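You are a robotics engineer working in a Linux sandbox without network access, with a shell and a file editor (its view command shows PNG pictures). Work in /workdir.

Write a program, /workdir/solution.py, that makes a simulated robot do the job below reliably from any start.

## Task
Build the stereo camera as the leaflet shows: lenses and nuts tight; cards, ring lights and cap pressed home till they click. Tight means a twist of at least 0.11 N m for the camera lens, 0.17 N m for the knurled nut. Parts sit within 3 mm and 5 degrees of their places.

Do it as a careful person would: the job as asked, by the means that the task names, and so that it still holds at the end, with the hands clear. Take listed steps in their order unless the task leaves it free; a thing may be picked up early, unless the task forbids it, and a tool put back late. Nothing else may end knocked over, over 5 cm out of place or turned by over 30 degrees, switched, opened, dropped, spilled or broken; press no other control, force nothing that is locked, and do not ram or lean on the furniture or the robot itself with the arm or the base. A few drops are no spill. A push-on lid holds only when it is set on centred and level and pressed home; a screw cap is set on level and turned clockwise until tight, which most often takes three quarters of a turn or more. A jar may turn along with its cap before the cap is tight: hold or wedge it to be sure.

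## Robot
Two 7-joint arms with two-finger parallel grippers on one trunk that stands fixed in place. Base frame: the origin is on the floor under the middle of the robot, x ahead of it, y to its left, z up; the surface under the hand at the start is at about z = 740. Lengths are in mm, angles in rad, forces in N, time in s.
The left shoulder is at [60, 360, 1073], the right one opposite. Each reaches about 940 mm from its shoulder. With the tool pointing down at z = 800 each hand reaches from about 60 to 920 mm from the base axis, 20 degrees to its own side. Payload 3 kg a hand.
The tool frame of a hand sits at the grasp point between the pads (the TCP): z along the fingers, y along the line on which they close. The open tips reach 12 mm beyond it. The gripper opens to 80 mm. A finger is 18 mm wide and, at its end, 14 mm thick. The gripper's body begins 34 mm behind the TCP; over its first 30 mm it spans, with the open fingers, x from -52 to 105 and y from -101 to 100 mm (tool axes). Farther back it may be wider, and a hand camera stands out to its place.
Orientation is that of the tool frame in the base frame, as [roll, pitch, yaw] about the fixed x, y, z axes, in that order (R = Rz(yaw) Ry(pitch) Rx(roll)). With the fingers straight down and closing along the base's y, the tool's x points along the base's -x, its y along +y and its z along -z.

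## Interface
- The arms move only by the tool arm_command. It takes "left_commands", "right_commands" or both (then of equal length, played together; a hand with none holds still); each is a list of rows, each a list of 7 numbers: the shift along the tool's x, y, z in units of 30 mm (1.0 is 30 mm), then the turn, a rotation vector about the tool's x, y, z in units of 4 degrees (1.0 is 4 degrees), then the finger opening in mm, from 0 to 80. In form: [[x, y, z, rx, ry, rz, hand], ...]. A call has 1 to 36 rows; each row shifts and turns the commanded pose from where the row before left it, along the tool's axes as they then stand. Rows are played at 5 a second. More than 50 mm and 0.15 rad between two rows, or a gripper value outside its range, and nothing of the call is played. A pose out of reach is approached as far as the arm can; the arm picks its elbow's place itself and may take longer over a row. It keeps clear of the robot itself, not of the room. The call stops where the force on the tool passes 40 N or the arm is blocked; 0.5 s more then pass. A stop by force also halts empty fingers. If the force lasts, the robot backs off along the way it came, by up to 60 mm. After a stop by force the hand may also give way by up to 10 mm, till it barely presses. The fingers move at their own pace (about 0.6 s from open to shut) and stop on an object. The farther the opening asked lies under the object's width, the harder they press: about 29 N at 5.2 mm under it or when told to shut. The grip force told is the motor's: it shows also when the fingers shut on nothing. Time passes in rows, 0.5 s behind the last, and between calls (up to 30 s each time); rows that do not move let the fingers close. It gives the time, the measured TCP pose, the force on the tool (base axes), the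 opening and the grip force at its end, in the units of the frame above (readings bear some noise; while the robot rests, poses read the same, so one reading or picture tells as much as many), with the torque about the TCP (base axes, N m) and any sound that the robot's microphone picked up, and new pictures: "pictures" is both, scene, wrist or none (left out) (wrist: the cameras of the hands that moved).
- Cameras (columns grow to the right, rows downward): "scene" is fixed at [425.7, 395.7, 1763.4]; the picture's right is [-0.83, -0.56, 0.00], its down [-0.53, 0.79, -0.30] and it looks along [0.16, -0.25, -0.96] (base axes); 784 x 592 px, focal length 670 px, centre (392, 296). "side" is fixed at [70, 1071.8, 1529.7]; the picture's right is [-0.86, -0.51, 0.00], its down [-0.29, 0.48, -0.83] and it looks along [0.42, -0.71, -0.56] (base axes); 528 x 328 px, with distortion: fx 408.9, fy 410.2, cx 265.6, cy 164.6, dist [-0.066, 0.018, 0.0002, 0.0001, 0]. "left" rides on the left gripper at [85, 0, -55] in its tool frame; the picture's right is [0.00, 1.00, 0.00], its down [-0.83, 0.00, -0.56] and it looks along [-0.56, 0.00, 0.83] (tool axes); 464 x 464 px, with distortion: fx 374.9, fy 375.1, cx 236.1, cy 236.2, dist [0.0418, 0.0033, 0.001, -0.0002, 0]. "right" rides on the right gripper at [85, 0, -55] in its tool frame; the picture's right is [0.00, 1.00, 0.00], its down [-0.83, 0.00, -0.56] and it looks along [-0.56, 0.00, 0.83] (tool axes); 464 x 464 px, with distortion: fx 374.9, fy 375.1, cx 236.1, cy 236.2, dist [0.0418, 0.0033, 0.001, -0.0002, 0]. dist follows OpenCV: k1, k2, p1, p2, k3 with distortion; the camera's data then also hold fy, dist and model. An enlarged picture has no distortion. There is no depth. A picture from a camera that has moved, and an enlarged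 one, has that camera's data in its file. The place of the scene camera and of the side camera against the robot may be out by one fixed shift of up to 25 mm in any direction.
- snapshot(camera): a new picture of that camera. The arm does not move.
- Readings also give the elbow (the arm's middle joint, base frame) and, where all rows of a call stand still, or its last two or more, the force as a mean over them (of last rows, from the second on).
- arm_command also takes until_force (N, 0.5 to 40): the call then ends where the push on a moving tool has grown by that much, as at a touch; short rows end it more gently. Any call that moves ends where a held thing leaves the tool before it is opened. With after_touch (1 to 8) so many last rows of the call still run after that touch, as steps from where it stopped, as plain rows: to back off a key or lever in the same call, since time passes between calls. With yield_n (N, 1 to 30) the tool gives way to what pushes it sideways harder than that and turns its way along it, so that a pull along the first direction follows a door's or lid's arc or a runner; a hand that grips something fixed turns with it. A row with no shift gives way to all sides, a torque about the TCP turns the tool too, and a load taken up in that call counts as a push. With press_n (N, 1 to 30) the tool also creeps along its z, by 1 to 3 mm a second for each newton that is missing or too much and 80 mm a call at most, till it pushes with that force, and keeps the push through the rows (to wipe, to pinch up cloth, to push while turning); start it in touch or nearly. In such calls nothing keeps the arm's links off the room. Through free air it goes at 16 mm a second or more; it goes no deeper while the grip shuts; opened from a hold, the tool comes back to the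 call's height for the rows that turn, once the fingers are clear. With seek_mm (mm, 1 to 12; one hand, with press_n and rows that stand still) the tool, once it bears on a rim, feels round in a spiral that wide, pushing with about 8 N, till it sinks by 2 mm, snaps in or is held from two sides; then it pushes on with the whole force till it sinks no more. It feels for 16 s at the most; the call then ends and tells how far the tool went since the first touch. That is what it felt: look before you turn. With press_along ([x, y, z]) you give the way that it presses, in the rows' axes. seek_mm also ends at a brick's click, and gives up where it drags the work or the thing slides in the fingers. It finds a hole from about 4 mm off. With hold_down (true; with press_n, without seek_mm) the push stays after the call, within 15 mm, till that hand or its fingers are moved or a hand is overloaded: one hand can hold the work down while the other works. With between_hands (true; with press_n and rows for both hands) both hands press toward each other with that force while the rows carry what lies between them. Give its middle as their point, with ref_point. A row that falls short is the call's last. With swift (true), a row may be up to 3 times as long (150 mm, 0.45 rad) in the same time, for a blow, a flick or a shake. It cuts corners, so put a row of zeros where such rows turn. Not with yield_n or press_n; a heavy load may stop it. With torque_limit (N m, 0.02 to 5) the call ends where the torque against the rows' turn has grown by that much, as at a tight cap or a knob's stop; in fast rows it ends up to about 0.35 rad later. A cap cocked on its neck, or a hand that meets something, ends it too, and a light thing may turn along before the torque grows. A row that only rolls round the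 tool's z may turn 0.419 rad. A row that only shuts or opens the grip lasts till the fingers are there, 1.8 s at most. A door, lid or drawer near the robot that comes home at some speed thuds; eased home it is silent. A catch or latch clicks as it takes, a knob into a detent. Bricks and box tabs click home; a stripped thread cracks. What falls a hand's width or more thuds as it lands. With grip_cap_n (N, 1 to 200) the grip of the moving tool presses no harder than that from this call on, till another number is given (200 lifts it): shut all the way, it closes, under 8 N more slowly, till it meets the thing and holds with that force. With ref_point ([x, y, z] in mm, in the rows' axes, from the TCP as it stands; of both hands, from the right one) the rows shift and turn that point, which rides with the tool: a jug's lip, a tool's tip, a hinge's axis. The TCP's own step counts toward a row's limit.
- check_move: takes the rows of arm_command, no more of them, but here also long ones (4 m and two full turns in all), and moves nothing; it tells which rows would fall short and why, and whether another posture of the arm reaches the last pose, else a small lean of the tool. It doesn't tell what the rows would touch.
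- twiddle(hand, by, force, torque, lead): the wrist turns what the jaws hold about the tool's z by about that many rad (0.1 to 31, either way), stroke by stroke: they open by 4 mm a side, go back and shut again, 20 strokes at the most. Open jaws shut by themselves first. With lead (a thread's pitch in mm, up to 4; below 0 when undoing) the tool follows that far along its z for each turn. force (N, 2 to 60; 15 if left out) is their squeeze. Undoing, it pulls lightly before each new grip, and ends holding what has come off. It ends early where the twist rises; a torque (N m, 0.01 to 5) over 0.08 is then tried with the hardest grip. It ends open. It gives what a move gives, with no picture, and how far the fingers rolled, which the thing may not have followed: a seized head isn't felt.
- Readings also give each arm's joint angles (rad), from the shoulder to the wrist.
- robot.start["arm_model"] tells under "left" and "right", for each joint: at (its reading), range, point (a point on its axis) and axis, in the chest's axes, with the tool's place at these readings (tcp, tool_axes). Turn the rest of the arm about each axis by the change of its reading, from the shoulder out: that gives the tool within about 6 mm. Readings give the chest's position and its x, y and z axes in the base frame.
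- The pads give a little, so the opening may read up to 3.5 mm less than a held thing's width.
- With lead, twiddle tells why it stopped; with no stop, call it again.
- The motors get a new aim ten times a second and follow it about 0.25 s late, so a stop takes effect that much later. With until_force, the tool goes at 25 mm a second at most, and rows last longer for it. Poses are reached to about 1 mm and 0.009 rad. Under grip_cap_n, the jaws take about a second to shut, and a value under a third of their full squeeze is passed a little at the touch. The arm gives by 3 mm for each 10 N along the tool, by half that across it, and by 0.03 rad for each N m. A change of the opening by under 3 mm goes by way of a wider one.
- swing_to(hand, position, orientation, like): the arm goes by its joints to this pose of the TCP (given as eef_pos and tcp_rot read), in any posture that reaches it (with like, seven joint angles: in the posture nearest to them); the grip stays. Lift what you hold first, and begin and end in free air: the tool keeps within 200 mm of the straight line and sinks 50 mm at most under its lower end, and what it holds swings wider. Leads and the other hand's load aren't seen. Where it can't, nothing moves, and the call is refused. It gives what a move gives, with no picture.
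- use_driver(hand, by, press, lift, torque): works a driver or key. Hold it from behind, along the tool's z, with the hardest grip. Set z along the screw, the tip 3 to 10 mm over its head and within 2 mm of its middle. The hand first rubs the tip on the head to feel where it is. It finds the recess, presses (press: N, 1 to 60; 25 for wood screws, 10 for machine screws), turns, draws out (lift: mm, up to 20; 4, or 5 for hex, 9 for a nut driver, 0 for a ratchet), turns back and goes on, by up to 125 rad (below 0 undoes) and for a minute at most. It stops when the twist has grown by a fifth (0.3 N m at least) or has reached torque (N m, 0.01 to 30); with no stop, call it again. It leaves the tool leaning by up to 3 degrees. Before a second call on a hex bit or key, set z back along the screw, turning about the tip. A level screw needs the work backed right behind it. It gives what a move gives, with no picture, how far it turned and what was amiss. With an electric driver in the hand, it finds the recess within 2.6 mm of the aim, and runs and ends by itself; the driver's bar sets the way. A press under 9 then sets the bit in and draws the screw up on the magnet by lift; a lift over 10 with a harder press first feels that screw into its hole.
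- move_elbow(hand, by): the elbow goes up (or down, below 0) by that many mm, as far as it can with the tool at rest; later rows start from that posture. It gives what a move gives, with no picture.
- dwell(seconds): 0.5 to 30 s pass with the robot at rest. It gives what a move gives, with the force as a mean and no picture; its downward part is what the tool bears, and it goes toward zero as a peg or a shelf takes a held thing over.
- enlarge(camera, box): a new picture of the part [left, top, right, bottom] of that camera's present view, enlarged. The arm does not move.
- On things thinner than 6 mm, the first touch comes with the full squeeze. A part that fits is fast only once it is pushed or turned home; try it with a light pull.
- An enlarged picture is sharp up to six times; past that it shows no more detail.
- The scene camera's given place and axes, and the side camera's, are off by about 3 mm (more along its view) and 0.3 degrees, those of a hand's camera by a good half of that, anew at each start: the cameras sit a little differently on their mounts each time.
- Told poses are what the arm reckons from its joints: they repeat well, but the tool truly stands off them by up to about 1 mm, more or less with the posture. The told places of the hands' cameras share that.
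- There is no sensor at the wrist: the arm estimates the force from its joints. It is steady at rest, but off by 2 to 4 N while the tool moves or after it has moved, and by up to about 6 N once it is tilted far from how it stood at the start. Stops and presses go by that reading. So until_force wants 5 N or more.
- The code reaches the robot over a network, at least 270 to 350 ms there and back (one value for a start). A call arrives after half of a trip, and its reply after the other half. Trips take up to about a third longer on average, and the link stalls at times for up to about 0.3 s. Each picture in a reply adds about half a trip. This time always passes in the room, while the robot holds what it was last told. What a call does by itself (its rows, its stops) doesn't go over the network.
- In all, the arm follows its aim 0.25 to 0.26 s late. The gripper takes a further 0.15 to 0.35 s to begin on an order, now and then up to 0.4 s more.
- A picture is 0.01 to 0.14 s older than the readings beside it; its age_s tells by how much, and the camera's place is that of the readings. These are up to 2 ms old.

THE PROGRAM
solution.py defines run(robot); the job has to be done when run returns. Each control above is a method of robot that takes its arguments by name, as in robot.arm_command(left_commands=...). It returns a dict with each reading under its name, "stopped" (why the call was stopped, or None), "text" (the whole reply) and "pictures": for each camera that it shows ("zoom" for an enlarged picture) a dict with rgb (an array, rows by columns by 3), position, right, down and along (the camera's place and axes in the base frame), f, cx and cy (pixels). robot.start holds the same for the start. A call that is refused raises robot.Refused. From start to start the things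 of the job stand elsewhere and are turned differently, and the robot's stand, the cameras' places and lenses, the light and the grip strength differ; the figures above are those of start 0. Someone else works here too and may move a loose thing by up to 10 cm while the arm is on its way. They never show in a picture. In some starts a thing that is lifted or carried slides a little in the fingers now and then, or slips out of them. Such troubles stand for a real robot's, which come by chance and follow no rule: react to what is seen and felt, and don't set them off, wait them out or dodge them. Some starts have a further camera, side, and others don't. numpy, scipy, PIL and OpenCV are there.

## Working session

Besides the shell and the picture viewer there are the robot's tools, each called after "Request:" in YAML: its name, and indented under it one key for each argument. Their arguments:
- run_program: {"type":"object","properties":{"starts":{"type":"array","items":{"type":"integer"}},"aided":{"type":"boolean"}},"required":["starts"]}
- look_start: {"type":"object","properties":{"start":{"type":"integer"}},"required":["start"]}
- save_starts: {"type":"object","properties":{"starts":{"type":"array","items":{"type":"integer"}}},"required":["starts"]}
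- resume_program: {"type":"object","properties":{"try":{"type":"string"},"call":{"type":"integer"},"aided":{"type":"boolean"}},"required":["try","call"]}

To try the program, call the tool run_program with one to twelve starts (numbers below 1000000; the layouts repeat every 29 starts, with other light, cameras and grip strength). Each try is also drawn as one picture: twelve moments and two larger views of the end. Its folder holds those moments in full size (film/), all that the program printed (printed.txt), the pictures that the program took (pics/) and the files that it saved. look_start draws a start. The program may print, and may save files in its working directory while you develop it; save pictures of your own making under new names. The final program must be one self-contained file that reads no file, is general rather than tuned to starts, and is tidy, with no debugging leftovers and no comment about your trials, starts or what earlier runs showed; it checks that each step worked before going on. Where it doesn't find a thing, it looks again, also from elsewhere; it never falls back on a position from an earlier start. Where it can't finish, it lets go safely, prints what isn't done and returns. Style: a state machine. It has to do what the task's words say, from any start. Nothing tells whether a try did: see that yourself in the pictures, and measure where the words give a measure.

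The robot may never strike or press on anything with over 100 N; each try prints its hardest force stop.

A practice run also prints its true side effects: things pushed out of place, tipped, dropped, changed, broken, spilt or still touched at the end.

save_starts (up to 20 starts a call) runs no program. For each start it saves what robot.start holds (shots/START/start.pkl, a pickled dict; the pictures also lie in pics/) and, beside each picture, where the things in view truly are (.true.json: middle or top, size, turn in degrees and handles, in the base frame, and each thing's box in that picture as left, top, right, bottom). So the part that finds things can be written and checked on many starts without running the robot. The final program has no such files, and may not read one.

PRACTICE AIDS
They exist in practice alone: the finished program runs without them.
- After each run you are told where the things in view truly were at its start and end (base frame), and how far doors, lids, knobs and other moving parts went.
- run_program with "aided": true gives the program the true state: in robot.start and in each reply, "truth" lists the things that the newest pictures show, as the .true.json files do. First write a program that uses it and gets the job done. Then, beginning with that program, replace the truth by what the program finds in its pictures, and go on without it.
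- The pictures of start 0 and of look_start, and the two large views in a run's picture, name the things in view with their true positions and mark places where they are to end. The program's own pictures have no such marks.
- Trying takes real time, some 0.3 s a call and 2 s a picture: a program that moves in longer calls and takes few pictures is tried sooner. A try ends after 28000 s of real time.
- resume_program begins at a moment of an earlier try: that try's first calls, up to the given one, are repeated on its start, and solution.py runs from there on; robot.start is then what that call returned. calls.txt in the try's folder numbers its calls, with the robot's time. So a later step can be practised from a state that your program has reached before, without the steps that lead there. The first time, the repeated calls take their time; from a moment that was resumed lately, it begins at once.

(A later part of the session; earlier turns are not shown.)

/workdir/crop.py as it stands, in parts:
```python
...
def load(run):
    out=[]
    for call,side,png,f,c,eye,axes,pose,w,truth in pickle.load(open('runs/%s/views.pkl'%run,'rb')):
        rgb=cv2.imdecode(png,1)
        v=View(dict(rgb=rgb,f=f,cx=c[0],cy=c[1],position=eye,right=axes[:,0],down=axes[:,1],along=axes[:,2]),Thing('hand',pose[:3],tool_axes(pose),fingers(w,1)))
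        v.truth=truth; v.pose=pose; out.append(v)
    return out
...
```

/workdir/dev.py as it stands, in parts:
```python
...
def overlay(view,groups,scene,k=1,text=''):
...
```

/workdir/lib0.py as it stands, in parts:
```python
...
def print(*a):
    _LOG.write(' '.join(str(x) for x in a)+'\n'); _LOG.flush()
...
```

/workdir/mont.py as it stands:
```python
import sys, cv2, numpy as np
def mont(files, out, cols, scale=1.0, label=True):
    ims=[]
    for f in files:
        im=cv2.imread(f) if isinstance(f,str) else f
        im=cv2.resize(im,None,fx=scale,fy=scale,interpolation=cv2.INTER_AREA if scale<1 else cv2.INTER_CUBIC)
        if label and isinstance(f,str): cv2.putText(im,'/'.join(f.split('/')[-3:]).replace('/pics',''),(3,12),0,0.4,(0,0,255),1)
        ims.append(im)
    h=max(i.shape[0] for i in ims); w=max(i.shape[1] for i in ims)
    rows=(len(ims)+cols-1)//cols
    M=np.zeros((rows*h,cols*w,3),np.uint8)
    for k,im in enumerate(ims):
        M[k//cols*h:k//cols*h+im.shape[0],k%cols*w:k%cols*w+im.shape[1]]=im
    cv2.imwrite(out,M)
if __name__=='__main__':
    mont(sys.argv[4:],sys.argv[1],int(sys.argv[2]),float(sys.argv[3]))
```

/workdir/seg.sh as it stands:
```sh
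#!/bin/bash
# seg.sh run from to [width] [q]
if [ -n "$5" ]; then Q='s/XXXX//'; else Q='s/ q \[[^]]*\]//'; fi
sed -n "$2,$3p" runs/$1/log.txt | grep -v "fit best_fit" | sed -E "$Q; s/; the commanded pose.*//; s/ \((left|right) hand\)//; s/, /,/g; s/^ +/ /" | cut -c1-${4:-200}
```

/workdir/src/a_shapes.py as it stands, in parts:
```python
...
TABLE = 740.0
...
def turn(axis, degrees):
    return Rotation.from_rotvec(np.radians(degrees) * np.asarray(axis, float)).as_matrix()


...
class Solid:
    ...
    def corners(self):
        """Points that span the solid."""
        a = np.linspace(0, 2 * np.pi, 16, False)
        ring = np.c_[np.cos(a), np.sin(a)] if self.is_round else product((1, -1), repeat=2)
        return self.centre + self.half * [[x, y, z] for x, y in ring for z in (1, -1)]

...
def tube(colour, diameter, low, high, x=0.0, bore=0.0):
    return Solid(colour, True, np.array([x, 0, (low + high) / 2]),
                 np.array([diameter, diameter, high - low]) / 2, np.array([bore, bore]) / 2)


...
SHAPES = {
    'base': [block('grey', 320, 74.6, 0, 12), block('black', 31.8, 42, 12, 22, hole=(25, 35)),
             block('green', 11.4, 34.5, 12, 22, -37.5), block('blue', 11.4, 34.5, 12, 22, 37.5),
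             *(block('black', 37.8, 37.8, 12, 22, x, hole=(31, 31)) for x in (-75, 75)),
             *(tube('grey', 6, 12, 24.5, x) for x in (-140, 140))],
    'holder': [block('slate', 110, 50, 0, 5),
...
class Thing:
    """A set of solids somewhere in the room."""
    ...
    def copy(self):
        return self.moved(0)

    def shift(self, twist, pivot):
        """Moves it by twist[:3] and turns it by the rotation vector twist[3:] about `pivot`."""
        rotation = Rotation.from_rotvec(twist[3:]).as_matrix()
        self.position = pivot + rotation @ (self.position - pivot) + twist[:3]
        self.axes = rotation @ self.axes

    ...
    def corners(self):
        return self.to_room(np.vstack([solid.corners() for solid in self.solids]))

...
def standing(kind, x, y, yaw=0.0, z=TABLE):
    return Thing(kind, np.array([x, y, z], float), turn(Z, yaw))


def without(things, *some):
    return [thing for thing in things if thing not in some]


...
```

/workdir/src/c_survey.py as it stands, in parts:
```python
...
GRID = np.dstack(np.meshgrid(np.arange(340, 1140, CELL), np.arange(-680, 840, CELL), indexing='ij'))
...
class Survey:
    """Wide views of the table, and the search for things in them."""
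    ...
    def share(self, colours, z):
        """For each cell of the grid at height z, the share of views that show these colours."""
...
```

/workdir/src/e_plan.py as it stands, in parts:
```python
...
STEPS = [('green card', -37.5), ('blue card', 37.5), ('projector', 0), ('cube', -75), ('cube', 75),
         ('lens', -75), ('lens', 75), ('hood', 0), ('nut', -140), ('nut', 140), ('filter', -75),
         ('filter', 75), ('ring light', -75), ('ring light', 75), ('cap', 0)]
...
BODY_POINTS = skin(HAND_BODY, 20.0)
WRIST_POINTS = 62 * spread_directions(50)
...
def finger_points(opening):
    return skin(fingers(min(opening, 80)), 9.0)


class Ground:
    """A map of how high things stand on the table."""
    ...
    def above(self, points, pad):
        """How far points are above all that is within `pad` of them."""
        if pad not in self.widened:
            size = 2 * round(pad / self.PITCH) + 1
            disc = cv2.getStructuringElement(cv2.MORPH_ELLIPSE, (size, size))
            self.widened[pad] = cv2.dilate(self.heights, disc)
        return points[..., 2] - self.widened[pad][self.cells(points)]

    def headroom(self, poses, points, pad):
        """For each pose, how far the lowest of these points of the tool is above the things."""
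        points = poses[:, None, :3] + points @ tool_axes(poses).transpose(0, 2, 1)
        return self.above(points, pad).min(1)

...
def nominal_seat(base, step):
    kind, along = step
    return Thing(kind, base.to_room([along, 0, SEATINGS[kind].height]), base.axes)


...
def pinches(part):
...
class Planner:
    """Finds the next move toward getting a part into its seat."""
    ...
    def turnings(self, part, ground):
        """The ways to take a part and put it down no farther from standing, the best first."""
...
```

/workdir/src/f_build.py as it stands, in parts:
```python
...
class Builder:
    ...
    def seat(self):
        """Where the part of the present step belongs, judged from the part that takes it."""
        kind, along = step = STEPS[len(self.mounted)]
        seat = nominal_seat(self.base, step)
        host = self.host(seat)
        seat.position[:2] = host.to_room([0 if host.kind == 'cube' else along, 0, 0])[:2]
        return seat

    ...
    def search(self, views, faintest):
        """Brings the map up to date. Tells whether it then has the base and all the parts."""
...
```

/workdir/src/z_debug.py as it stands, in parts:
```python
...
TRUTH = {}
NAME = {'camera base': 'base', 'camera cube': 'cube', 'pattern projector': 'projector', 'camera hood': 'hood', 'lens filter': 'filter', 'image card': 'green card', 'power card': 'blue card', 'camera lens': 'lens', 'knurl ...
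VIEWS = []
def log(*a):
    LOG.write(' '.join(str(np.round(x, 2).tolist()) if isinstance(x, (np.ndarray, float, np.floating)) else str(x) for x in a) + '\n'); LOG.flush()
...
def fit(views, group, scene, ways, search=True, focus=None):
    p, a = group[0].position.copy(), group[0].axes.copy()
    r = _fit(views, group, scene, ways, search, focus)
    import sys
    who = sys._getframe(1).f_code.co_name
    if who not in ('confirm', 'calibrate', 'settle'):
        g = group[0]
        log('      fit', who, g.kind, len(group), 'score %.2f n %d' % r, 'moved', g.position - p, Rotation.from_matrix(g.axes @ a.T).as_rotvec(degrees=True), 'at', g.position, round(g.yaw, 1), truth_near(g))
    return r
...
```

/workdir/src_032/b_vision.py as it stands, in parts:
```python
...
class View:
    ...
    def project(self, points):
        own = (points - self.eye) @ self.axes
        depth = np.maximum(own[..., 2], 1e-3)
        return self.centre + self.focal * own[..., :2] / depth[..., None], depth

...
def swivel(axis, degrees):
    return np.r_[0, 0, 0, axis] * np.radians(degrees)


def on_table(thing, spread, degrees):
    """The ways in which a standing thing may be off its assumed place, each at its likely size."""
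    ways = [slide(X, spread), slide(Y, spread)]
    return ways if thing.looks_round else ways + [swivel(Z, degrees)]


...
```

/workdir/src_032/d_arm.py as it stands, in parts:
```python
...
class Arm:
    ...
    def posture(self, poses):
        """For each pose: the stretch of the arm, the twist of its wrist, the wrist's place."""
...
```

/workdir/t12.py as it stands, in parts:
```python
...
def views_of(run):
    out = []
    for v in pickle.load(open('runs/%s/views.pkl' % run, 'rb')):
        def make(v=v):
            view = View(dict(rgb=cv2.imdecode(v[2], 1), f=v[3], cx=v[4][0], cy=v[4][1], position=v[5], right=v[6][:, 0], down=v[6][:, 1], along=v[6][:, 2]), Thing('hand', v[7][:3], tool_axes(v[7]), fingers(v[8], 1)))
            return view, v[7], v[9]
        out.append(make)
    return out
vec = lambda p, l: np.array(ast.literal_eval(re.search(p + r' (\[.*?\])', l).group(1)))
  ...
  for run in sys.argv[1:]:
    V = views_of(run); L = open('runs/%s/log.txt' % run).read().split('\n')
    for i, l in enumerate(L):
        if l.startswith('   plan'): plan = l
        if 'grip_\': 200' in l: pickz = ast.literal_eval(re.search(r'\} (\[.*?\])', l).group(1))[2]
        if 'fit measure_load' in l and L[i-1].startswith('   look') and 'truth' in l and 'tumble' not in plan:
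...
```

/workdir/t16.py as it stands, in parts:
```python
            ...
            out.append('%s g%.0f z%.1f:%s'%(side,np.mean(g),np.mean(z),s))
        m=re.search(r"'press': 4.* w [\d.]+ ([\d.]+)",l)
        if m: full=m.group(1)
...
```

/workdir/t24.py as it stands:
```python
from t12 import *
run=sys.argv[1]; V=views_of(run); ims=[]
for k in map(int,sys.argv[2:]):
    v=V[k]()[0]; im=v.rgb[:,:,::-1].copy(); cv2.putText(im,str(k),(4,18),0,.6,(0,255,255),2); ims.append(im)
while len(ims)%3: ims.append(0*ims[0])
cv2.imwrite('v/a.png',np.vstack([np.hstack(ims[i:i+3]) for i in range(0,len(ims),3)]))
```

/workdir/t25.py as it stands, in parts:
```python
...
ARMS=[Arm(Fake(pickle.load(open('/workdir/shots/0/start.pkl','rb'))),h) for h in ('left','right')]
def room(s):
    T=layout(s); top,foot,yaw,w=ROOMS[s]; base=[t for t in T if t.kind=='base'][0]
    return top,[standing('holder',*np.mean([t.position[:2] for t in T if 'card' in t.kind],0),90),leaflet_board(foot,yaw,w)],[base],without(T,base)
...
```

```bash
cd /workdir && export OMP_NUM_THREADS=1; cat > t27.py <<'EOF'
from t25 import *
top,fixed,cam,loose=room(20)
b=cam[0]; cam=[b]+[nominal_seat(b,s) for s in STEPS[:7]]
loose=[t for t in loose if t.kind in ('ring light','filter','cap','nut')]
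h=standing('hood',804,177,81); h.shift(swivel(h.axes[:,0],15),h.middle); h.position+= [804.5,177.9,787.3]-h.middle
print(h.axes[:,2], h.corners()[:,2].min())
P=Planner(ARMS,cam,loose+[h],fixed,top,[]); seat=nominal_seat(b,STEPS[7])
g=Ground(without(P.things,h))
print(P.turnings(h,g))
for arm in ARMS:
  for yaw in (-9,171,-189):
    for tilt in (-38,-22,0,12):
        for p in list(pinches(h)):
            pass
for p in pinches(h): print(round(p.width,1),p.closing.round(2),p.face.round(2),p.centre.round())
import types
_s=Planner.strain
def strain(s,arm,poses,opening,ground,purpose):
    c=_s(s,arm,poses,opening,ground,purpose)
    st,tw,wr=arm.posture(poses)
    if arm.side=='left':
      for k in range(len(poses)): print(round(opening),poses[k].round(),'stretch',st[k].round(),'tw',tw[k].round(),'wrist',ground.above(wr[k][None,None]+WRIST_POINTS,18).min().round(),'tips',ground.headroom(poses[k:k+1],finger_points(opening),2).round(),'body',ground.headroom(poses[k:k+1],BODY_POINTS,6).round(),c[k].round(1))
    return c
Planner.strain=strain
P.turnings(h,g)
EOF
python t27.py | head -90
```

```text
[ 0.25563255 -0.04048822  0.96592583] 739.7430010780911
[]
210.0 [0.16 0.99 0.  ] [ 0.26 -0.04  0.97] [803. 178. 782.]
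54.0 [-0.95  0.15  0.26] [ 0.26 -0.04  0.97] [803. 178. 782.]
67 [810. 135. 833.  81. -38.  15.] stretch 771.0 tw 97.0 wrist 176.0 tips [67.] body [62.] inf
67 [811. 141. 833.  81. -34.  15.] stretch 767.0 tw 97.0 wrist 199.0 tips [66.] body [69.] inf
67 [812. 147. 832.  81. -30.  15.] stretch 763.0 tw 97.0 wrist 198.0 tips [65.] body [76.] inf
67 [812. 158. 827.  81. -22.  15.] stretch 756.0 tw 96.0 wrist 223.0 tips [60.] body [83.] inf
67 [811. 169. 816.  81. -12.  15.] stretch 748.0 tw 96.0 wrist 237.0 tips [51.] body [78.] inf
67 [808. 177. 799.  81.   0.  15.] stretch 740.0 tw 94.0 wrist 222.0 tips [35.] body [65.] inf
67 [813. 184. 816.  81.  12.  15.] stretch 740.0 tw 93.0 wrist 222.0 tips [51.] body [78.] inf
67 [819. 197. 828.  81.  24.  15.] stretch 741.0 tw 92.0 wrist 221.0 tips [62.] body [84.] inf
67 [823. 214. 833.  81.  36.  15.] stretch 743.0 tw 90.0 wrist 208.0 tips [66.] body [82.] inf
67 [825. 229. 832.  81.  46.  15.] stretch 745.0 tw 89.0 wrist 195.0 tips [65.] body [74.] inf
67 [825. 236. 830.  81.  51.  15.] stretch 747.0 tw 88.0 wrist 181.0 tips [63.] body [69.] inf
67 [825. 242. 826.  81.  56.  15.] stretch 748.0 tw 88.0 wrist 164.0 tips [60.] body [62.] inf
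67 [827. 256. 824.  81.  62.  15.] stretch 753.0 tw 87.0 wrist 145.0 tips [59.] body [56.] inf
67 [823. 217. 833. -99. -38. -15.] stretch 743.0 tw -90.0 wrist 204.0 tips [67.] body [62.] inf
67 [822. 211. 833. -99. -34. -15.] stretch 742.0 tw -90.0 wrist 211.0 tips [66.] body [69.] inf
67 [821. 205. 832. -99. -30. -15.] stretch 742.0 tw -89.0 wrist 215.0 tips [65.] body [76.] inf
67 [818. 195. 827. -99. -22. -15.] stretch 741.0 tw -88.0 wrist 222.0 tips [60.] body [83.] inf
67 [813. 184. 816. -99. -12. -15.] stretch 740.0 tw -87.0 wrist 222.0 tips [51.] body [78.] inf
67 [808. 177. 799. -99.   0. -15.] stretch 740.0 tw -86.0 wrist 222.0 tips [35.] body [65.] inf
67 [811. 169. 816. -99.  12. -15.] stretch 748.0 tw -84.0 wrist 237.0 tips [51.] body [78.] inf
67 [812. 155. 828. -99.  24. -15.] stretch 758.0 tw -84.0 wrist 203.0 tips [62.] body [84.] inf
67 [811. 138. 833. -99.  36. -15.] stretch 769.0 tw -83.0 wrist 186.0 tips [66.] body [82.] inf
67 [808. 123. 832. -99.  46. -15.] stretch 778.0 tw -83.0 wrist 150.0 tips [65.] body [74.] inf
67 [806. 117. 830. -99.  51. -15.] stretch 783.0 tw -83.0 wrist 135.0 tips [63.] body [69.] inf
67 [804. 110. 826. -99.  56. -15.] stretch 787.0 tw -83.0 wrist 103.0 tips [60.] body [49.] inf
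67 [802.  96. 824. -99.  62. -15.] stretch 795.0 tw -83.0 wrist 77.0 tips [59.] body [33.] inf
```

```bash
cd /workdir && export OMP_NUM_THREADS=1; ./seg.sh 035_start50 178 233 160 | grep -v "^ \."; python t24.py 035_start50 $(sed -n 190,233p runs/035_start50/log.txt | grep look | awk '{print $2}' | sed -n '1p;2p;3p;7p;8p;10p'); python - <<'EOF'
import pickle,numpy as np
from dev import *
R=pickle.load(open('rooms.pkl','rb'))
for s,(top,foot,yaw,w) in R.items():
    g=GRID[top]; print(s,g.min(0),g.max(0),[ (y, g[np.abs(g[:,1]-y)<3,0].min() if (np.abs(g[:,1]-y)<3).any() else None) for y in (-400,0,400,560)])
EOF
```

```text
 plan left cube step 29.7 [442.16,510.52,765.0,1.7,0.0,0.0] -> [558.84,253.89,777.02,-90.94,0.0,0.0] cost 0.2 cpu 0.28
== approach 152.0 3
 look 23 [442.1,511.3,842.4,1.58,0.0,-0.38]
 fit approach cube 1 score 0.92 n 298 moved [0.89,0.15,0.0] [0.0,0.0,1.54] at [443.06,510.67,740.0] 3.2 truth [444.0,510.0,759.0] yaw 4.0 tilt 0 foot 740.0
== grasp 155.2 3
== carry 161.5 3
!! carry Setback the cube has left the fingers 
== recover 164.2 3
== survey 167.2 3
 look 24 [619.9,481.2,1149.9,0.1,20.11,-0.02]
 look 25 [739.9,300.3,1099.2,0.09,0.0,0.09]
 look 26 [619.6,179.8,1150.1,-0.02,19.71,-0.03]
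 look 27 [620.2,-337.9,1149.2,0.29,20.0,0.09]
 look 28 [739.4,-160.7,1098.6,0.21,0.11,-0.15]
 look 29 [619.8,-101.1,1149.2,-0.17,20.11,-0.09]
 likeliest cube 6 merit 0.18 [960.0,488.0,758.8] truth [421.0,413.0,759.0] yaw 83.0 tilt 0 foot 740.0
 swing 108 191.6 right [420.1,-569.8,1040.4] [0.096,-0.436,-0.6,2.529,-0.29,0.997,-0.3] None
 look 30 [719.6,620.7,1059.9,29.79,15.13,-0.09]
 look 31 [789.5,380.8,1059.4,-90.08,15.01,-0.09]
 look 32 [769.8,160.3,1059.9,-90.1,14.9,-0.02]
 look 33 [521.0,199.5,1060.3,-89.89,24.87,-0.08]
 look 34 [720.7,-399.0,1058.6,-29.79,15.13,0.09]
 look 35 [789.8,-299.6,1059.6,90.34,15.07,-0.03]
 look 36 [769.2,-130.3,1060.2,90.02,15.01,0.31]
 look 37 [519.4,-150.5,1060.9,90.26,24.92,-0.08]
 likeliest cube 14 merit 0.17 [972.0,484.0,758.8] truth [421.0,413.0,759.0] yaw 83.0 tilt 0 foot 740.0
 found [('base',557,179,-91),('ring ',462,58,0),('ring ',543,-165,0),('cube',420,413,-3),('filte',505,-35,0),('filte',694,-9,0),('cap',697,-107,0),('nut',588,38
0 [ 440. -540.] [1136.  788.] [(-400, np.float64(440.0)), (0, np.float64(440.0)), (400, np.float64(440.0)), (560, np.float64(440.0))]
1 [ 432. -512.] [1136.  788.] [(-400, np.float64(436.0)), (0, np.float64(432.0)), (400, np.float64(436.0)), (560, np.float64(440.0))]
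2 [ 484. -644.] [1136.  740.] [(-400, np.float64(488.0)), (0, np.float64(484.0)), (400, np.float64(484.0)), (560, np.float64(488.0))]
3 [ 432. -508.] [1136.  788.] [(-400, np.float64(436.0)), (0, np.float64(432.0)), (400, np.float64(436.0)), (560, np.float64(440.0))]
4 [ 488. -644.] [1136.  740.] [(-400, np.float64(488.0)), (0, np.float64(488.0)), (400, np.float64(488.0)), (560, np.float64(492.0))]
5 [ 536. -660.] [1136.  692.] [(-400, np.float64(536.0)), (0, np.float64(536.0)), (400, np.float64(536.0)), (560, np.float64(540.0))]
6 [ 436. -636.] [1136.  788.] [(-400, np.float64(440.0)), (0, np.float64(436.0)), (400, np.float64(436.0)), (560, np.float64(440.0))]
7 [ 484. -660.] [1136.  692.] [(-400, np.float64(488.0)), (0, np.float64(484.0)), (400, np.float64(484.0)), (560, np.float64(488.0))]
8 [ 440. -660.] [1136.  692.] [(-400, np.float64(440.0)), (0, np.float64(440.0)), (400, np.float64(440.0)), (560, np.float64(440.0))]
9 [ 488. -544.] [1136.  788.] [(-400, np.float64(488.0)), (0, np.float64(488.0)), (400, np.float64(488.0)), (560, np.float64(492.0))]
10 [ 412. -640.] [1136.  744.] [(-400, np.float64(412.0)), (0, np.float64(412.0)), (400, np.float64(412.0)), (560, np.float64(412.0))]
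11 [ 540. -644.] [1136.  740.] [(-400, np.float64(540.0)), (0, np.float64(540.0)), (400, np.float64(540.0)), (560, np.float64(540.0))]
12 [ 432. -540.] [1136.  788.] [(-400, np.float64(436.0)), (0, np.float64(432.0)), (400, np.float64(436.0)), (560, np.float64(440.0))]
13 [ 436. -652.] [1136.  740.] [(-400, np.float64(440.0)), (0, np.float64(436.0)), (400, np.float64(436.0)), (560, np.float64(436.0))]
14 [ 488. -660.] [1136.  788.] [(-400, np.float64(492.0)), (0, np.float64(488.0)), (400, np.float64(488.0)), (560, np.float64(488.0))]
15 [ 488. -660.] [1136.  688.] [(-400, np.float64(488.0)), (0, np.float64(488.0)), (400, np.float64(488.0)), (560, np.float64(488.0))]
16 [ 540. -536.] [1136.  796.] [(-400, np.float64(540.0)), (0, np.float64(540.0)), (400, np.float64(540.0)), (560, np.float64(540.0))]
17 [ 436. -660.] [1136.  684.] [(-400, np.float64(440.0)), (0, np.float64(436.0)), (400, np.float64(436.0)), (560, np.float64(440.0))]
18 [ 440. -644.] [1136.  740.] [(-400, np.float64(440.0)), (0, np.float64(440.0)), (400, np.float64(440.0)), (560, np.float64(440.0))]
19 [ 436. -620.] [1136.  788.] [(-400, np.float64(444.0)), (0, np.float64(436.0)), (400, np.float64(436.0)), (560, np.float64(436.0))]
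20 [ 488. -660.] [1136.  692.] [(-400, np.float64(488.0)), (0, np.float64(488.0)), (400, np.float64(488.0)), (560, np.float64(488.0))]
21 [ 412. -508.] [1136.  788.] [(-400, np.float64(412.0)), (0, np.float64(412.0)), (400, np.float64(412.0)), (560, np.float64(412.0))]
22 [ 408. -540.] [1136.  788.] [(-400, np.float64(412.0)), (0, np.float64(408.0)), (400, np.float64(412.0)), (560, np.float64(412.0))]
23 [ 488. -660.] [1136.  692.] [(-400, np.float64(492.0)), (0, np.float64(488.0)), (400, np.float64(488.0)), (560, np.float64(488.0))]
24 [ 488. -652.] [1136.  788.] [(-400, np.float64(492.0)), (0, np.float64(488.0)), (400, np.float64(488.0)), (560, np.float64(492.0))]
25 [ 488. -648.] [1136.  788.] [(-400, np.float64(488.0)), (0, np.float64(488.0)), (400, np.float64(488.0)), (560, np.float64(488.0))]
26 [ 540. -640.] [1136.  788.] [(-400, np.float64(540.0)), (0, np.float64(540.0)), (400, np.float64(540.0)), (560, np.float64(540.0))]
27 [ 436. -620.] [1136.  792.] [(-400, np.float64(440.0)), (0, np.float64(436.0)), (400, np.float64(440.0)), (560, np.float64(440.0))]
28 [ 436. -632.] [1136.  788.] [(-400, np.float64(436.0)), (0, np.float64(436.0)), (400, np.float64(436.0)), (560, np.float64(440.0))]
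```

View /workdir/v/a.png

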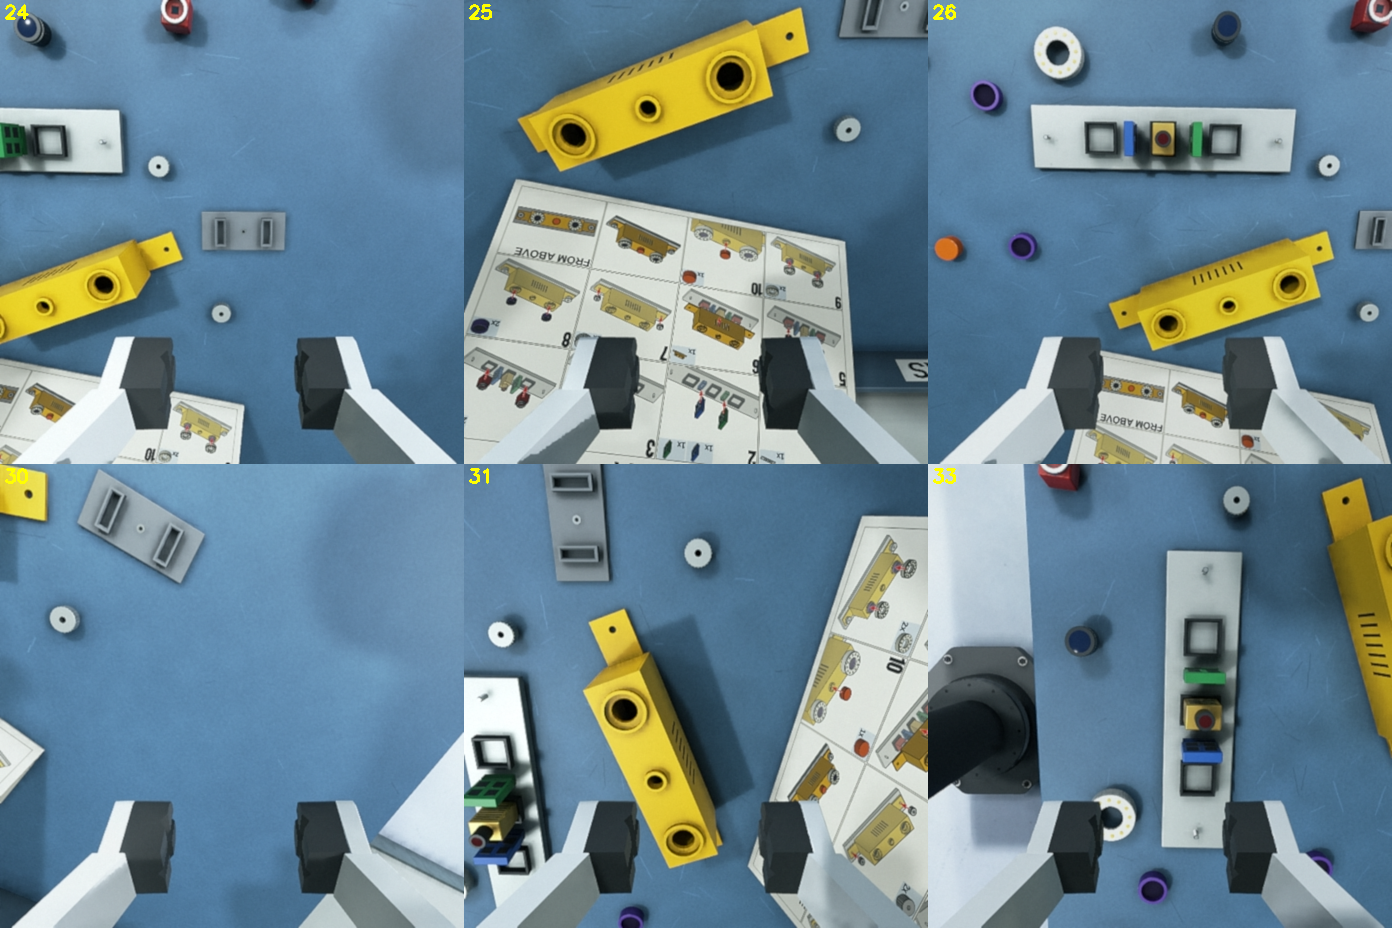

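```bash
cd /workdir && export OMP_NUM_THREADS=1; cat > t28.py <<'EOF'
"""stud fit benchmark"""
from t12 import *
SHAPES['stud']=[tube('grey',6,0,7.5)]
rows=[]; ims=[]
for run in sorted(r[5:] for p in sys.argv[1:] for r in glob.glob('runs/%s_*'%p)):
    try: V=views_of(run); L=open('runs/%s/log.txt'%run).read().split('\n')
    except Exception: continue
    plan=''; state=''
    for i,l in enumerate(L):
        if l.startswith('   plan'): plan=l
        if l.startswith('=='): state=l.split()[1]; n=int(l.split()[3])
        if l.startswith('   look'): k=int(l.split()[1])
        if state=='carry' and ' nut step' in plan and 'fit locate_assembly base' in l:
            at=vec(' at',l); yaw=float(re.search(r'at \[.*?\] (\S+)',l).group(1))
            view,pose,T=V[k](); b=standing('base',*at[:2],yaw,at[2]); seat=nominal_seat(b,STEPS[n]); hood=nominal_seat(b,STEPS[7])
            # where the TCP ended after threading
            end=None
            for m in L[i+1:i+14]:
                if m.startswith('!!'): break
                if "'press': 4" in m: end=ast.literal_eval(re.search(r'\} (\[.*?\])',m).group(1)); break
            first=[ast.literal_eval(re.search(r'\} (\[.*?\])',m).group(1)) for m in L[i+1:i+6] if "'until': 9" in m]
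            felt=any("'press': 3" in m for m in L[i+1:i+9])
            res=[]
            for off in ([0,0],[4,0],[-4,0],[0,4],[0,-4]):
                s=Thing('stud',seat.position+[*off,0],np.eye(3)); sc,c=fit([view],[s],[hood],on_table(s,2.5,0)); res.append((sc,c,s))
            sc,c,s=res[0]; d=(s.position-seat.position)[:2]; a=turn(Z,pose[3])[:2,:2]
            tr=[t for t in (T or []) if t['name']=='camera base']
            print(run,k,'score %.2f n %d'%(sc,c),'d(along,across)',(d@a).round(1),'spread',max(np.linalg.norm(r[2].position-s.position) for r in res).round(1),'went',None if not(end and first) else ((np.array(end)-first[0])[:2]@a).round(1),'felt'*felt)
            rows.append([sc,*(d@a)])
            px=view.project(seat.position)[0].astype(int); im=overlay(view,[s],[hood],3,'')
            x,y=np.clip(px*3-90,0,464*3-180); im=im[y:y+180,x:x+180].copy(); cv2.putText(im,run[-3:]+' %d'%k,(2,12),0,.4,(255,255,255),1); ims.append(im)
rows=np.array(rows); print(len(rows),np.median(rows,0),rows.std(0),rows[:,0].min())
ims=ims[:60]
while len(ims)%10: ims.append(0*ims[0])
cv2.imwrite('v/a.png',np.vstack([np.hstack(ims[i:i+10]) for i in range(0,len(ims),10)]))
EOF
python t28.py 031 035 030 | tail -100
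```

```text
030_start180 42 score 0.96 n 24 d(along,across) [-1.   0.7] spread 0.3 went [ 0.1 -1.1] 
030_start180 51 score 0.92 n 25 d(along,across) [-0.9  0.3] spread 0.7 went [0.6 0.2] 
030_start186 40 score 0.87 n 24 d(along,across) [-1.4  0.4] spread 0.8 went [-0.2  0.1] 
030_start186 43 score 1.00 n 24 d(along,across) [-1.1  0.9] spread 0.4 went [0. 0.] 
030_start187 75 score 0.96 n 25 d(along,across) [-1.2  0.5] spread 0.8 went [-0.   0.7] 
030_start187 78 score 0.86 n 25 d(along,across) [-1.3  1. ] spread 0.7 went [-0.9 -0.4] 
030_start192 40 score 1.00 n 25 d(along,across) [-0.8  0.4] spread 0.4 went [0.6 0.6] 
030_start192 67 score 1.00 n 24 d(along,across) [-1.3  0.8] spread 0.4 went [-0.7  0.3] 
030_start205 40 score 1.00 n 25 d(along,across) [-0.9  0.4] spread 0.5 went [-0.4  0. ] 
030_start205 45 score 1.00 n 25 d(along,across) [-1.2  0.9] spread 0.3 went [-0.5 -0.2] 
030_start208 52 score 0.96 n 24 d(along,across) [-0.8  0.3] spread 0.4 went [-0.3  0.1] 
030_start208 55 score 0.96 n 25 d(along,across) [-1.1  0.6] spread 0.5 went [-0.5 -0.2] 
030_start210 64 score 0.96 n 25 d(along,across) [-1.   0.6] spread 0.6 went [ 0.5 -0.4] 
030_start210 69 score 1.00 n 25 d(along,across) [-1.1  0.8] spread 0.4 went [-0.2 -0.9] 
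030_start211 38 score 0.88 n 25 d(along,across) [-0.9  0.4] spread 1.0 went None 
030_start211 47 score 0.92 n 25 d(along,across) [-0.9  0.2] spread 0.7 went [-1.5 -0.3] felt
030_start211 69 score 0.96 n 25 d(along,across) [-1.   0.8] spread 0.4 went [-0.5 -0.9] 
030_start212 55 score 0.92 n 25 d(along,across) [-1.   0.3] spread 0.9 went [-0.2  0.1] 
030_start212 60 score 0.92 n 25 d(along,across) [-1.1  1. ] spread 0.7 went [1.  1.1] 
030_start217 40 score 1.00 n 25 d(along,across) [-1.1  0.8] spread 0.4 went [-1.6 -1.4] 
030_start217 43 score 1.00 n 24 d(along,across) [-1.   0.6] spread 0.5 went [-0.8  0. ] 
030_start218 50 score 1.00 n 25 d(along,across) [-1.4  0.7] spread 0.5 went [-1.1  0.9] 
030_start218 67 score 1.00 n 25 d(along,across) [-1.   0.5] spread 0.3 went [-0.1  0.6] 
030_start222 40 score 1.00 n 25 d(along,across) [-0.9  0.5] spread 0.5 went None 
030_start222 53 score 0.88 n 25 d(along,across) [-0.9  0.8] spread 0.6 went [ 1.4 -0.2] 
031_start232 42 score 0.96 n 25 d(along,across) [-1.   0.8] spread 0.4 went [-1.3 -0.6] 
031_start232 45 score 0.80 n 25 d(along,across) [-1.1  0.8] spread 0.6 went [ 0.6 -1.3] felt
031_start233 40 score 0.92 n 24 d(along,across) [-1.   0.4] spread 0.7 went [ 0.  -0.6] 
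031_start233 45 score 0.96 n 25 d(along,across) [-1.3  1.2] spread 0.3 went [ 0.  -0.4] 
031_start235 72 score 0.92 n 25 d(along,across) [-0.9  0.3] spread 0.8 went [0.5 0.4] 
031_start235 77 score 0.96 n 24 d(along,across) [-1.   0.6] spread 1.1 went [0.3 0.1] 
031_start236 40 score 1.00 n 25 d(along,across) [-1.   0.4] spread 0.5 went [-0.8  0.1] 
031_start236 45 score 0.92 n 25 d(along,across) [-1.5  1.2] spread 0.4 went [-1.4  0.8] 
031_start238 42 score 1.00 n 25 d(along,across) [-1.1  0.6] spread 0.4 went [-0.3 -1.1] 
031_start238 45 score 1.00 n 25 d(along,across) [-0.9  0.5] spread 0.3 went [ 0.8 -0. ] 
031_start240 38 score 1.00 n 25 d(along,across) [-1.   0.3] spread 0.6 went [0.1 0.2] 
031_start240 41 score 0.96 n 25 d(along,across) [-1.   0.7] spread 0.4 went [-0.7 -0.3] 
031_start242 71 score 1.00 n 25 d(along,across) [-1.1  0.5] spread 0.5 went [ 0.6 -0.4] 
031_start242 74 score 1.00 n 25 d(along,across) [-1.2  0.7] spread 0.4 went [-0.8 -0.9] felt
031_start243 54 score 1.00 n 25 d(along,across) [-1.   0.5] spread 0.5 went [1.  0.2] 
031_start243 57 score 1.00 n 25 d(along,across) [-1.   0.7] spread 0.3 went [-0.3 -0.4] 
031_start246 40 score 1.00 n 25 d(along,across) [-0.9  0.7] spread 0.5 went [-2.2 -1.5] felt
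031_start246 43 score 1.00 n 25 d(along,across) [-0.9  0.6] spread 0.3 went [-0.6 -0.1] 
031_start248 61 score 0.88 n 24 d(along,across) [-1.1  0.6] spread 0.9 went [-0.4  1.6] 
031_start248 64 score 0.96 n 24 d(along,across) [-1.2  1. ] spread 0.4 went [-1.6 -1.4] 
031_start249 47 score 1.00 n 24 d(along,across) [-1.   0.5] spread 0.4 went [-0.8 -0.2] 
031_start249 52 score 1.00 n 24 d(along,across) [-1.   0.5] spread 0.6 went [0.5 0.2] 
031_start251 40 score 0.92 n 25 d(along,across) [-1.3  1.1] spread 0.4 went [-1.1  0.8] 
031_start251 49 score 1.00 n 25 d(along,across) [-1.   0.5] spread 0.5 went [-0.9 -2.4] 
035_start265 63 score 0.84 n 25 d(along,across) [-0.9  0.3] spread 1.1 went [ 0.9 -0.4] 
035_start265 68 score 1.00 n 25 d(along,across) [-1.4  0.6] spread 0.3 went [-1.8  0.1] 
035_start276 47 score 1.00 n 25 d(along,across) [-1.1  0.7] spread 0.3 went [-0.6 -0.7] 
035_start276 57 score 1.00 n 25 d(along,across) [-0.8  0.4] spread 0.3 went [-0.   0.6] 
035_start51 68 score 0.96 n 24 d(along,across) [-1.1  0.9] spread 0.4 went [-0.8 -1.7] felt
035_start51 71 score 1.00 n 25 d(along,across) [-1.2  0.6] spread 0.3 went [-0.7  0.9] 
035_start52 49 score 0.84 n 25 d(along,across) [-1.1  0.3] spread 1.0 went [0.4 0.6] 
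035_start52 61 score 0.92 n 25 d(along,across) [0.1 0.7] spread 0.4 went [-0.2  1.2] 
035_start53 56 score 0.84 n 25 d(along,across) [-0.8  0.5] spread 1.3 went [ 0.1 -0.2] 
035_start53 61 score 1.00 n 25 d(along,across) [-0.8  0.4] spread 0.3 went [-0.3 -0.9] 
035_start54 70 score 0.92 n 25 d(along,across) [-1.   0.6] spread 0.6 went [-0.2 -0.1] 
035_start54 75 score 0.96 n 25 d(along,across) [-1.3  0.6] spread 0.4 went [0.1 0.8] 
035_start55 77 score 1.00 n 25 d(along,across) [-0.6  0.3] spread 0.3 went [-0.9  0.1] 
035_start55 82 score 0.84 n 25 d(along,across) [-3.8  3.5] spread 7.0 went None felt
035_start55 83 score 0.80 n 25 d(along,across) [-3.9  3.6] spread 7.6 went None felt
035_start55 84 score 0.80 n 25 d(along,across) [-3.9  3.7] spread 7.2 went None felt
035_start55 93 score 0.88 n 25 d(along,across) [-3.9  3.5] spread 7.7 went None felt
035_start55 94 score 0.88 n 25 d(along,across) [-4.1  3.6] spread 7.5 went None felt
035_start55 95 score 0.80 n 25 d(along,across) [-3.9  3.6] spread 7.2 went None felt
035_start55 104 score 0.88 n 25 d(along,across) [-3.9  3.6] spread 7.2 went None felt
035_start55 105 score 0.84 n 25 d(along,across) [-4.2  3.5] spread 7.4 went None felt
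035_start55 106 score 0.84 n 25 d(along,across) [-4.1  3.6] spread 7.3 went None felt
035_start55 115 score 0.80 n 25 d(along,across) [-3.9  3.6] spread 7.3 went None felt
035_start55 116 score 0.88 n 25 d(along,across) [-4.1  3.6] spread 7.4 went None felt
035_start55 117 score 0.84 n 25 d(along,across) [-4.1  3.6] spread 7.5 went None felt
035_start55 126 score 0.76 n 25 d(along,across) [-3.9  3.6] spread 7.3 went None felt
035_start55 127 score 0.76 n 25 d(along,across) [-4.1  3.5] spread 7.2 went None felt
035_start55 128 score 0.80 n 25 d(along,across) [-4.1  3.6] spread 7.4 went None felt
035_start55 137 score 0.88 n 25 d(along,across) [-3.9  3.4] spread 7.5 went None felt
035_start55 138 score 0.80 n 25 d(along,across) [-3.9  3.5] spread 7.7 went None felt
035_start56 80 score 1.00 n 24 d(along,across) [-1.3  0.3] spread 0.6 went None 
035_start56 138 score 0.88 n 25 d(along,across) [-0.2  0.7] spread 0.4 went [-1.   0.7] 
035_start57 82 score 0.96 n 25 d(along,across) [-0.8 -0.2] spread 0.7 went [-1.1  0. ] 
035_start57 99 score 0.96 n 25 d(along,across) [-1.5  1. ] spread 0.4 went [-1.  -0.8] 
035_start78 86 score 1.00 n 25 d(along,across) [-1.   0.3] spread 0.4 went [1.7 0.1] 
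035_start78 89 score 0.88 n 25 d(along,across) [-1.1  0.5] spread 0.6 went [-0.6 -0.1] 
85 [ 0.95833333 -1.08890355  0.65548786] [0.07172892 1.20224502 1.21430693] 0.76
```

View /workdir/v/a.png

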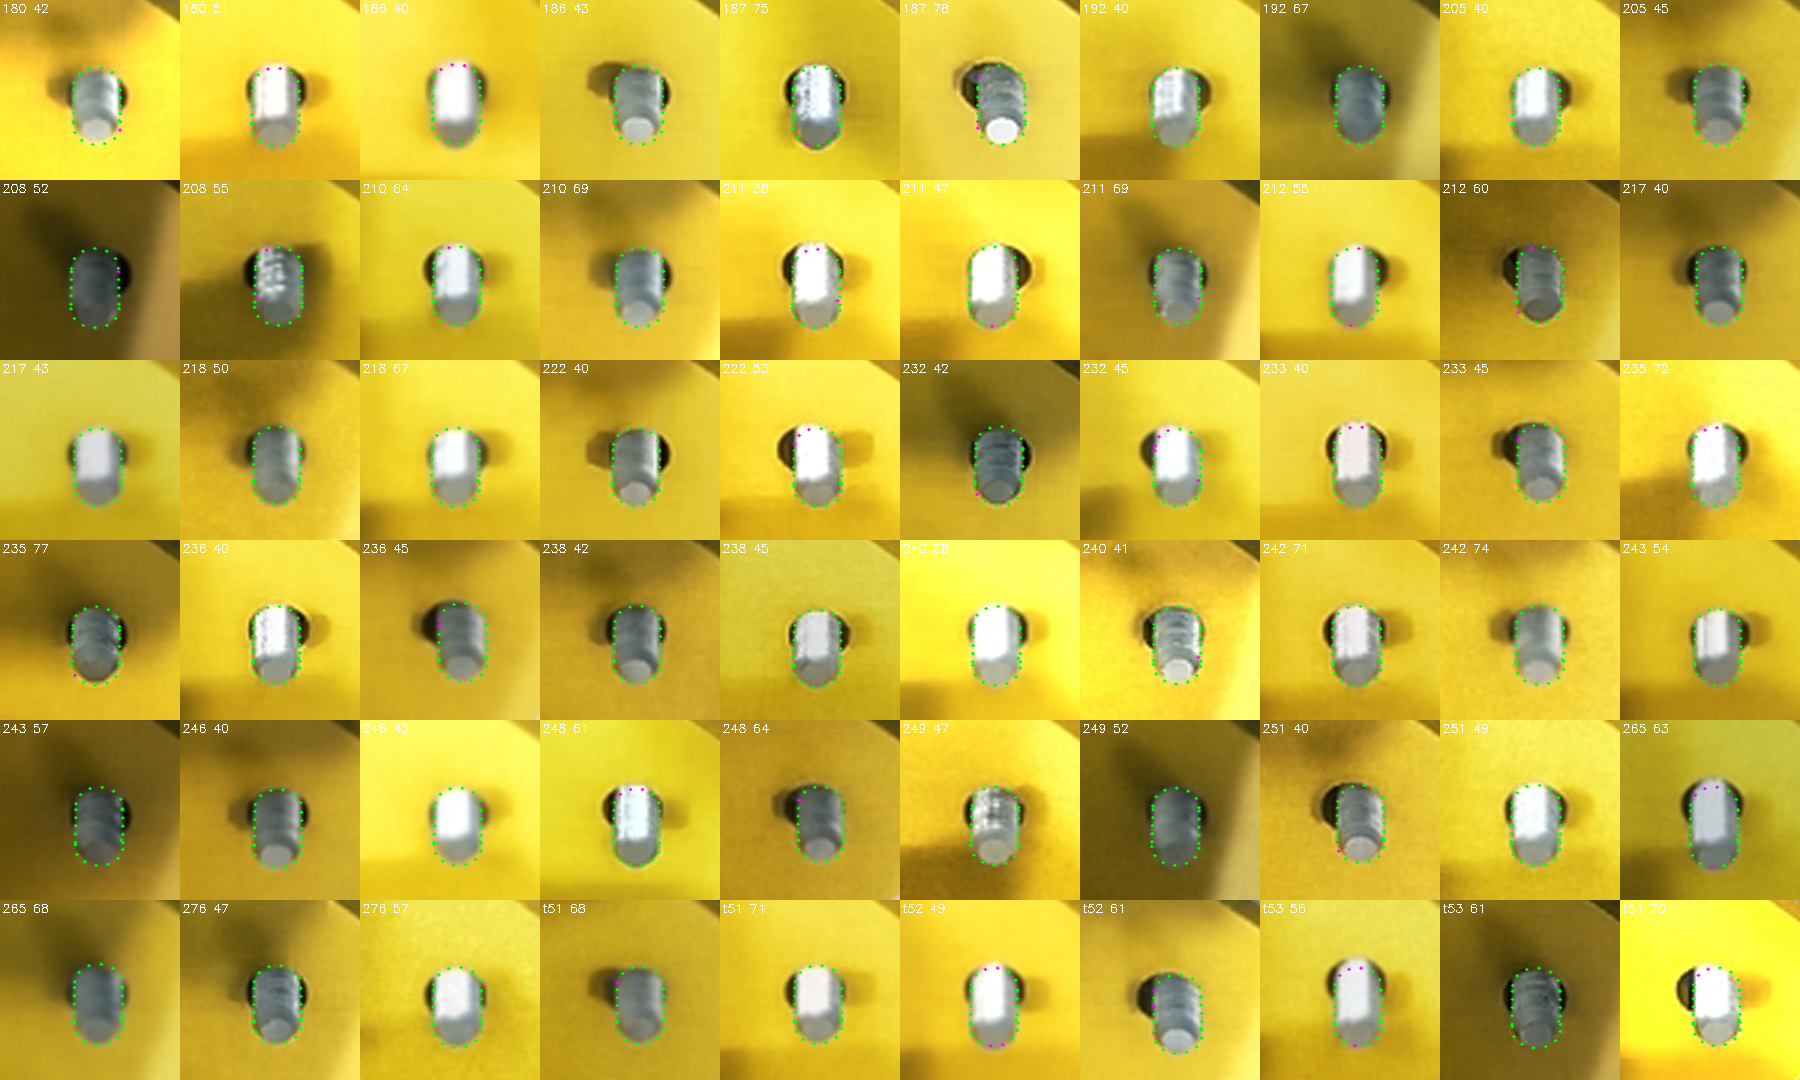

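```bash
cd /workdir && export OMP_NUM_THREADS=1; cat > t29.py <<'EOF'
from t12 import *
ims=[]
for run in sorted(r[5:] for p in sys.argv[1:] for r in glob.glob('runs/%s_*'%p)):
    try: L=open('runs/%s/log.txt'%run).read().split('\n')
    except Exception: continue
    sets=[]; cur=None
    for l in L:
        if l.startswith('=='):
            if cur: sets.append(cur)
            cur=[] if l.startswith('== survey') else None
        if l.startswith('   look') and cur is not None: cur.append(int(l.split()[1]))
    big=[s for s in sets if len(s)>6]
    if not big: continue
    V=views_of(run); a=Survey([V[k]()[0] for k in sets[0][:6]]).tabletop; S=Survey([V[k]()[0] for k in big[0]]); b=S.tabletop
    im=np.dstack([a*255,b*255,(S.share(('table',),TABLE)>.6)*255]).astype(np.uint8); cv2.putText(im,run,(4,14),0,.4,(0,255,255),1); ims.append(im)
    print(run,GRID[a].min(0),GRID[a].max(0),GRID[b].min(0),GRID[b].max(0),flush=True)
while len(ims)%4: ims.append(0*ims[0])
cv2.imwrite('v/a.png',np.vstack([np.hstack(ims[i:i+4]) for i in range(0,len(ims),4)]))
EOF
python t29.py 031 035 030 028 024
```

```text
030_start217 [ 492. -644.] [1136.  788.] [ 492. -668.] [1136.  792.]
035_start50 [ 408. -504.] [1136.  792.] [ 360. -500.] [1136.  836.]
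```

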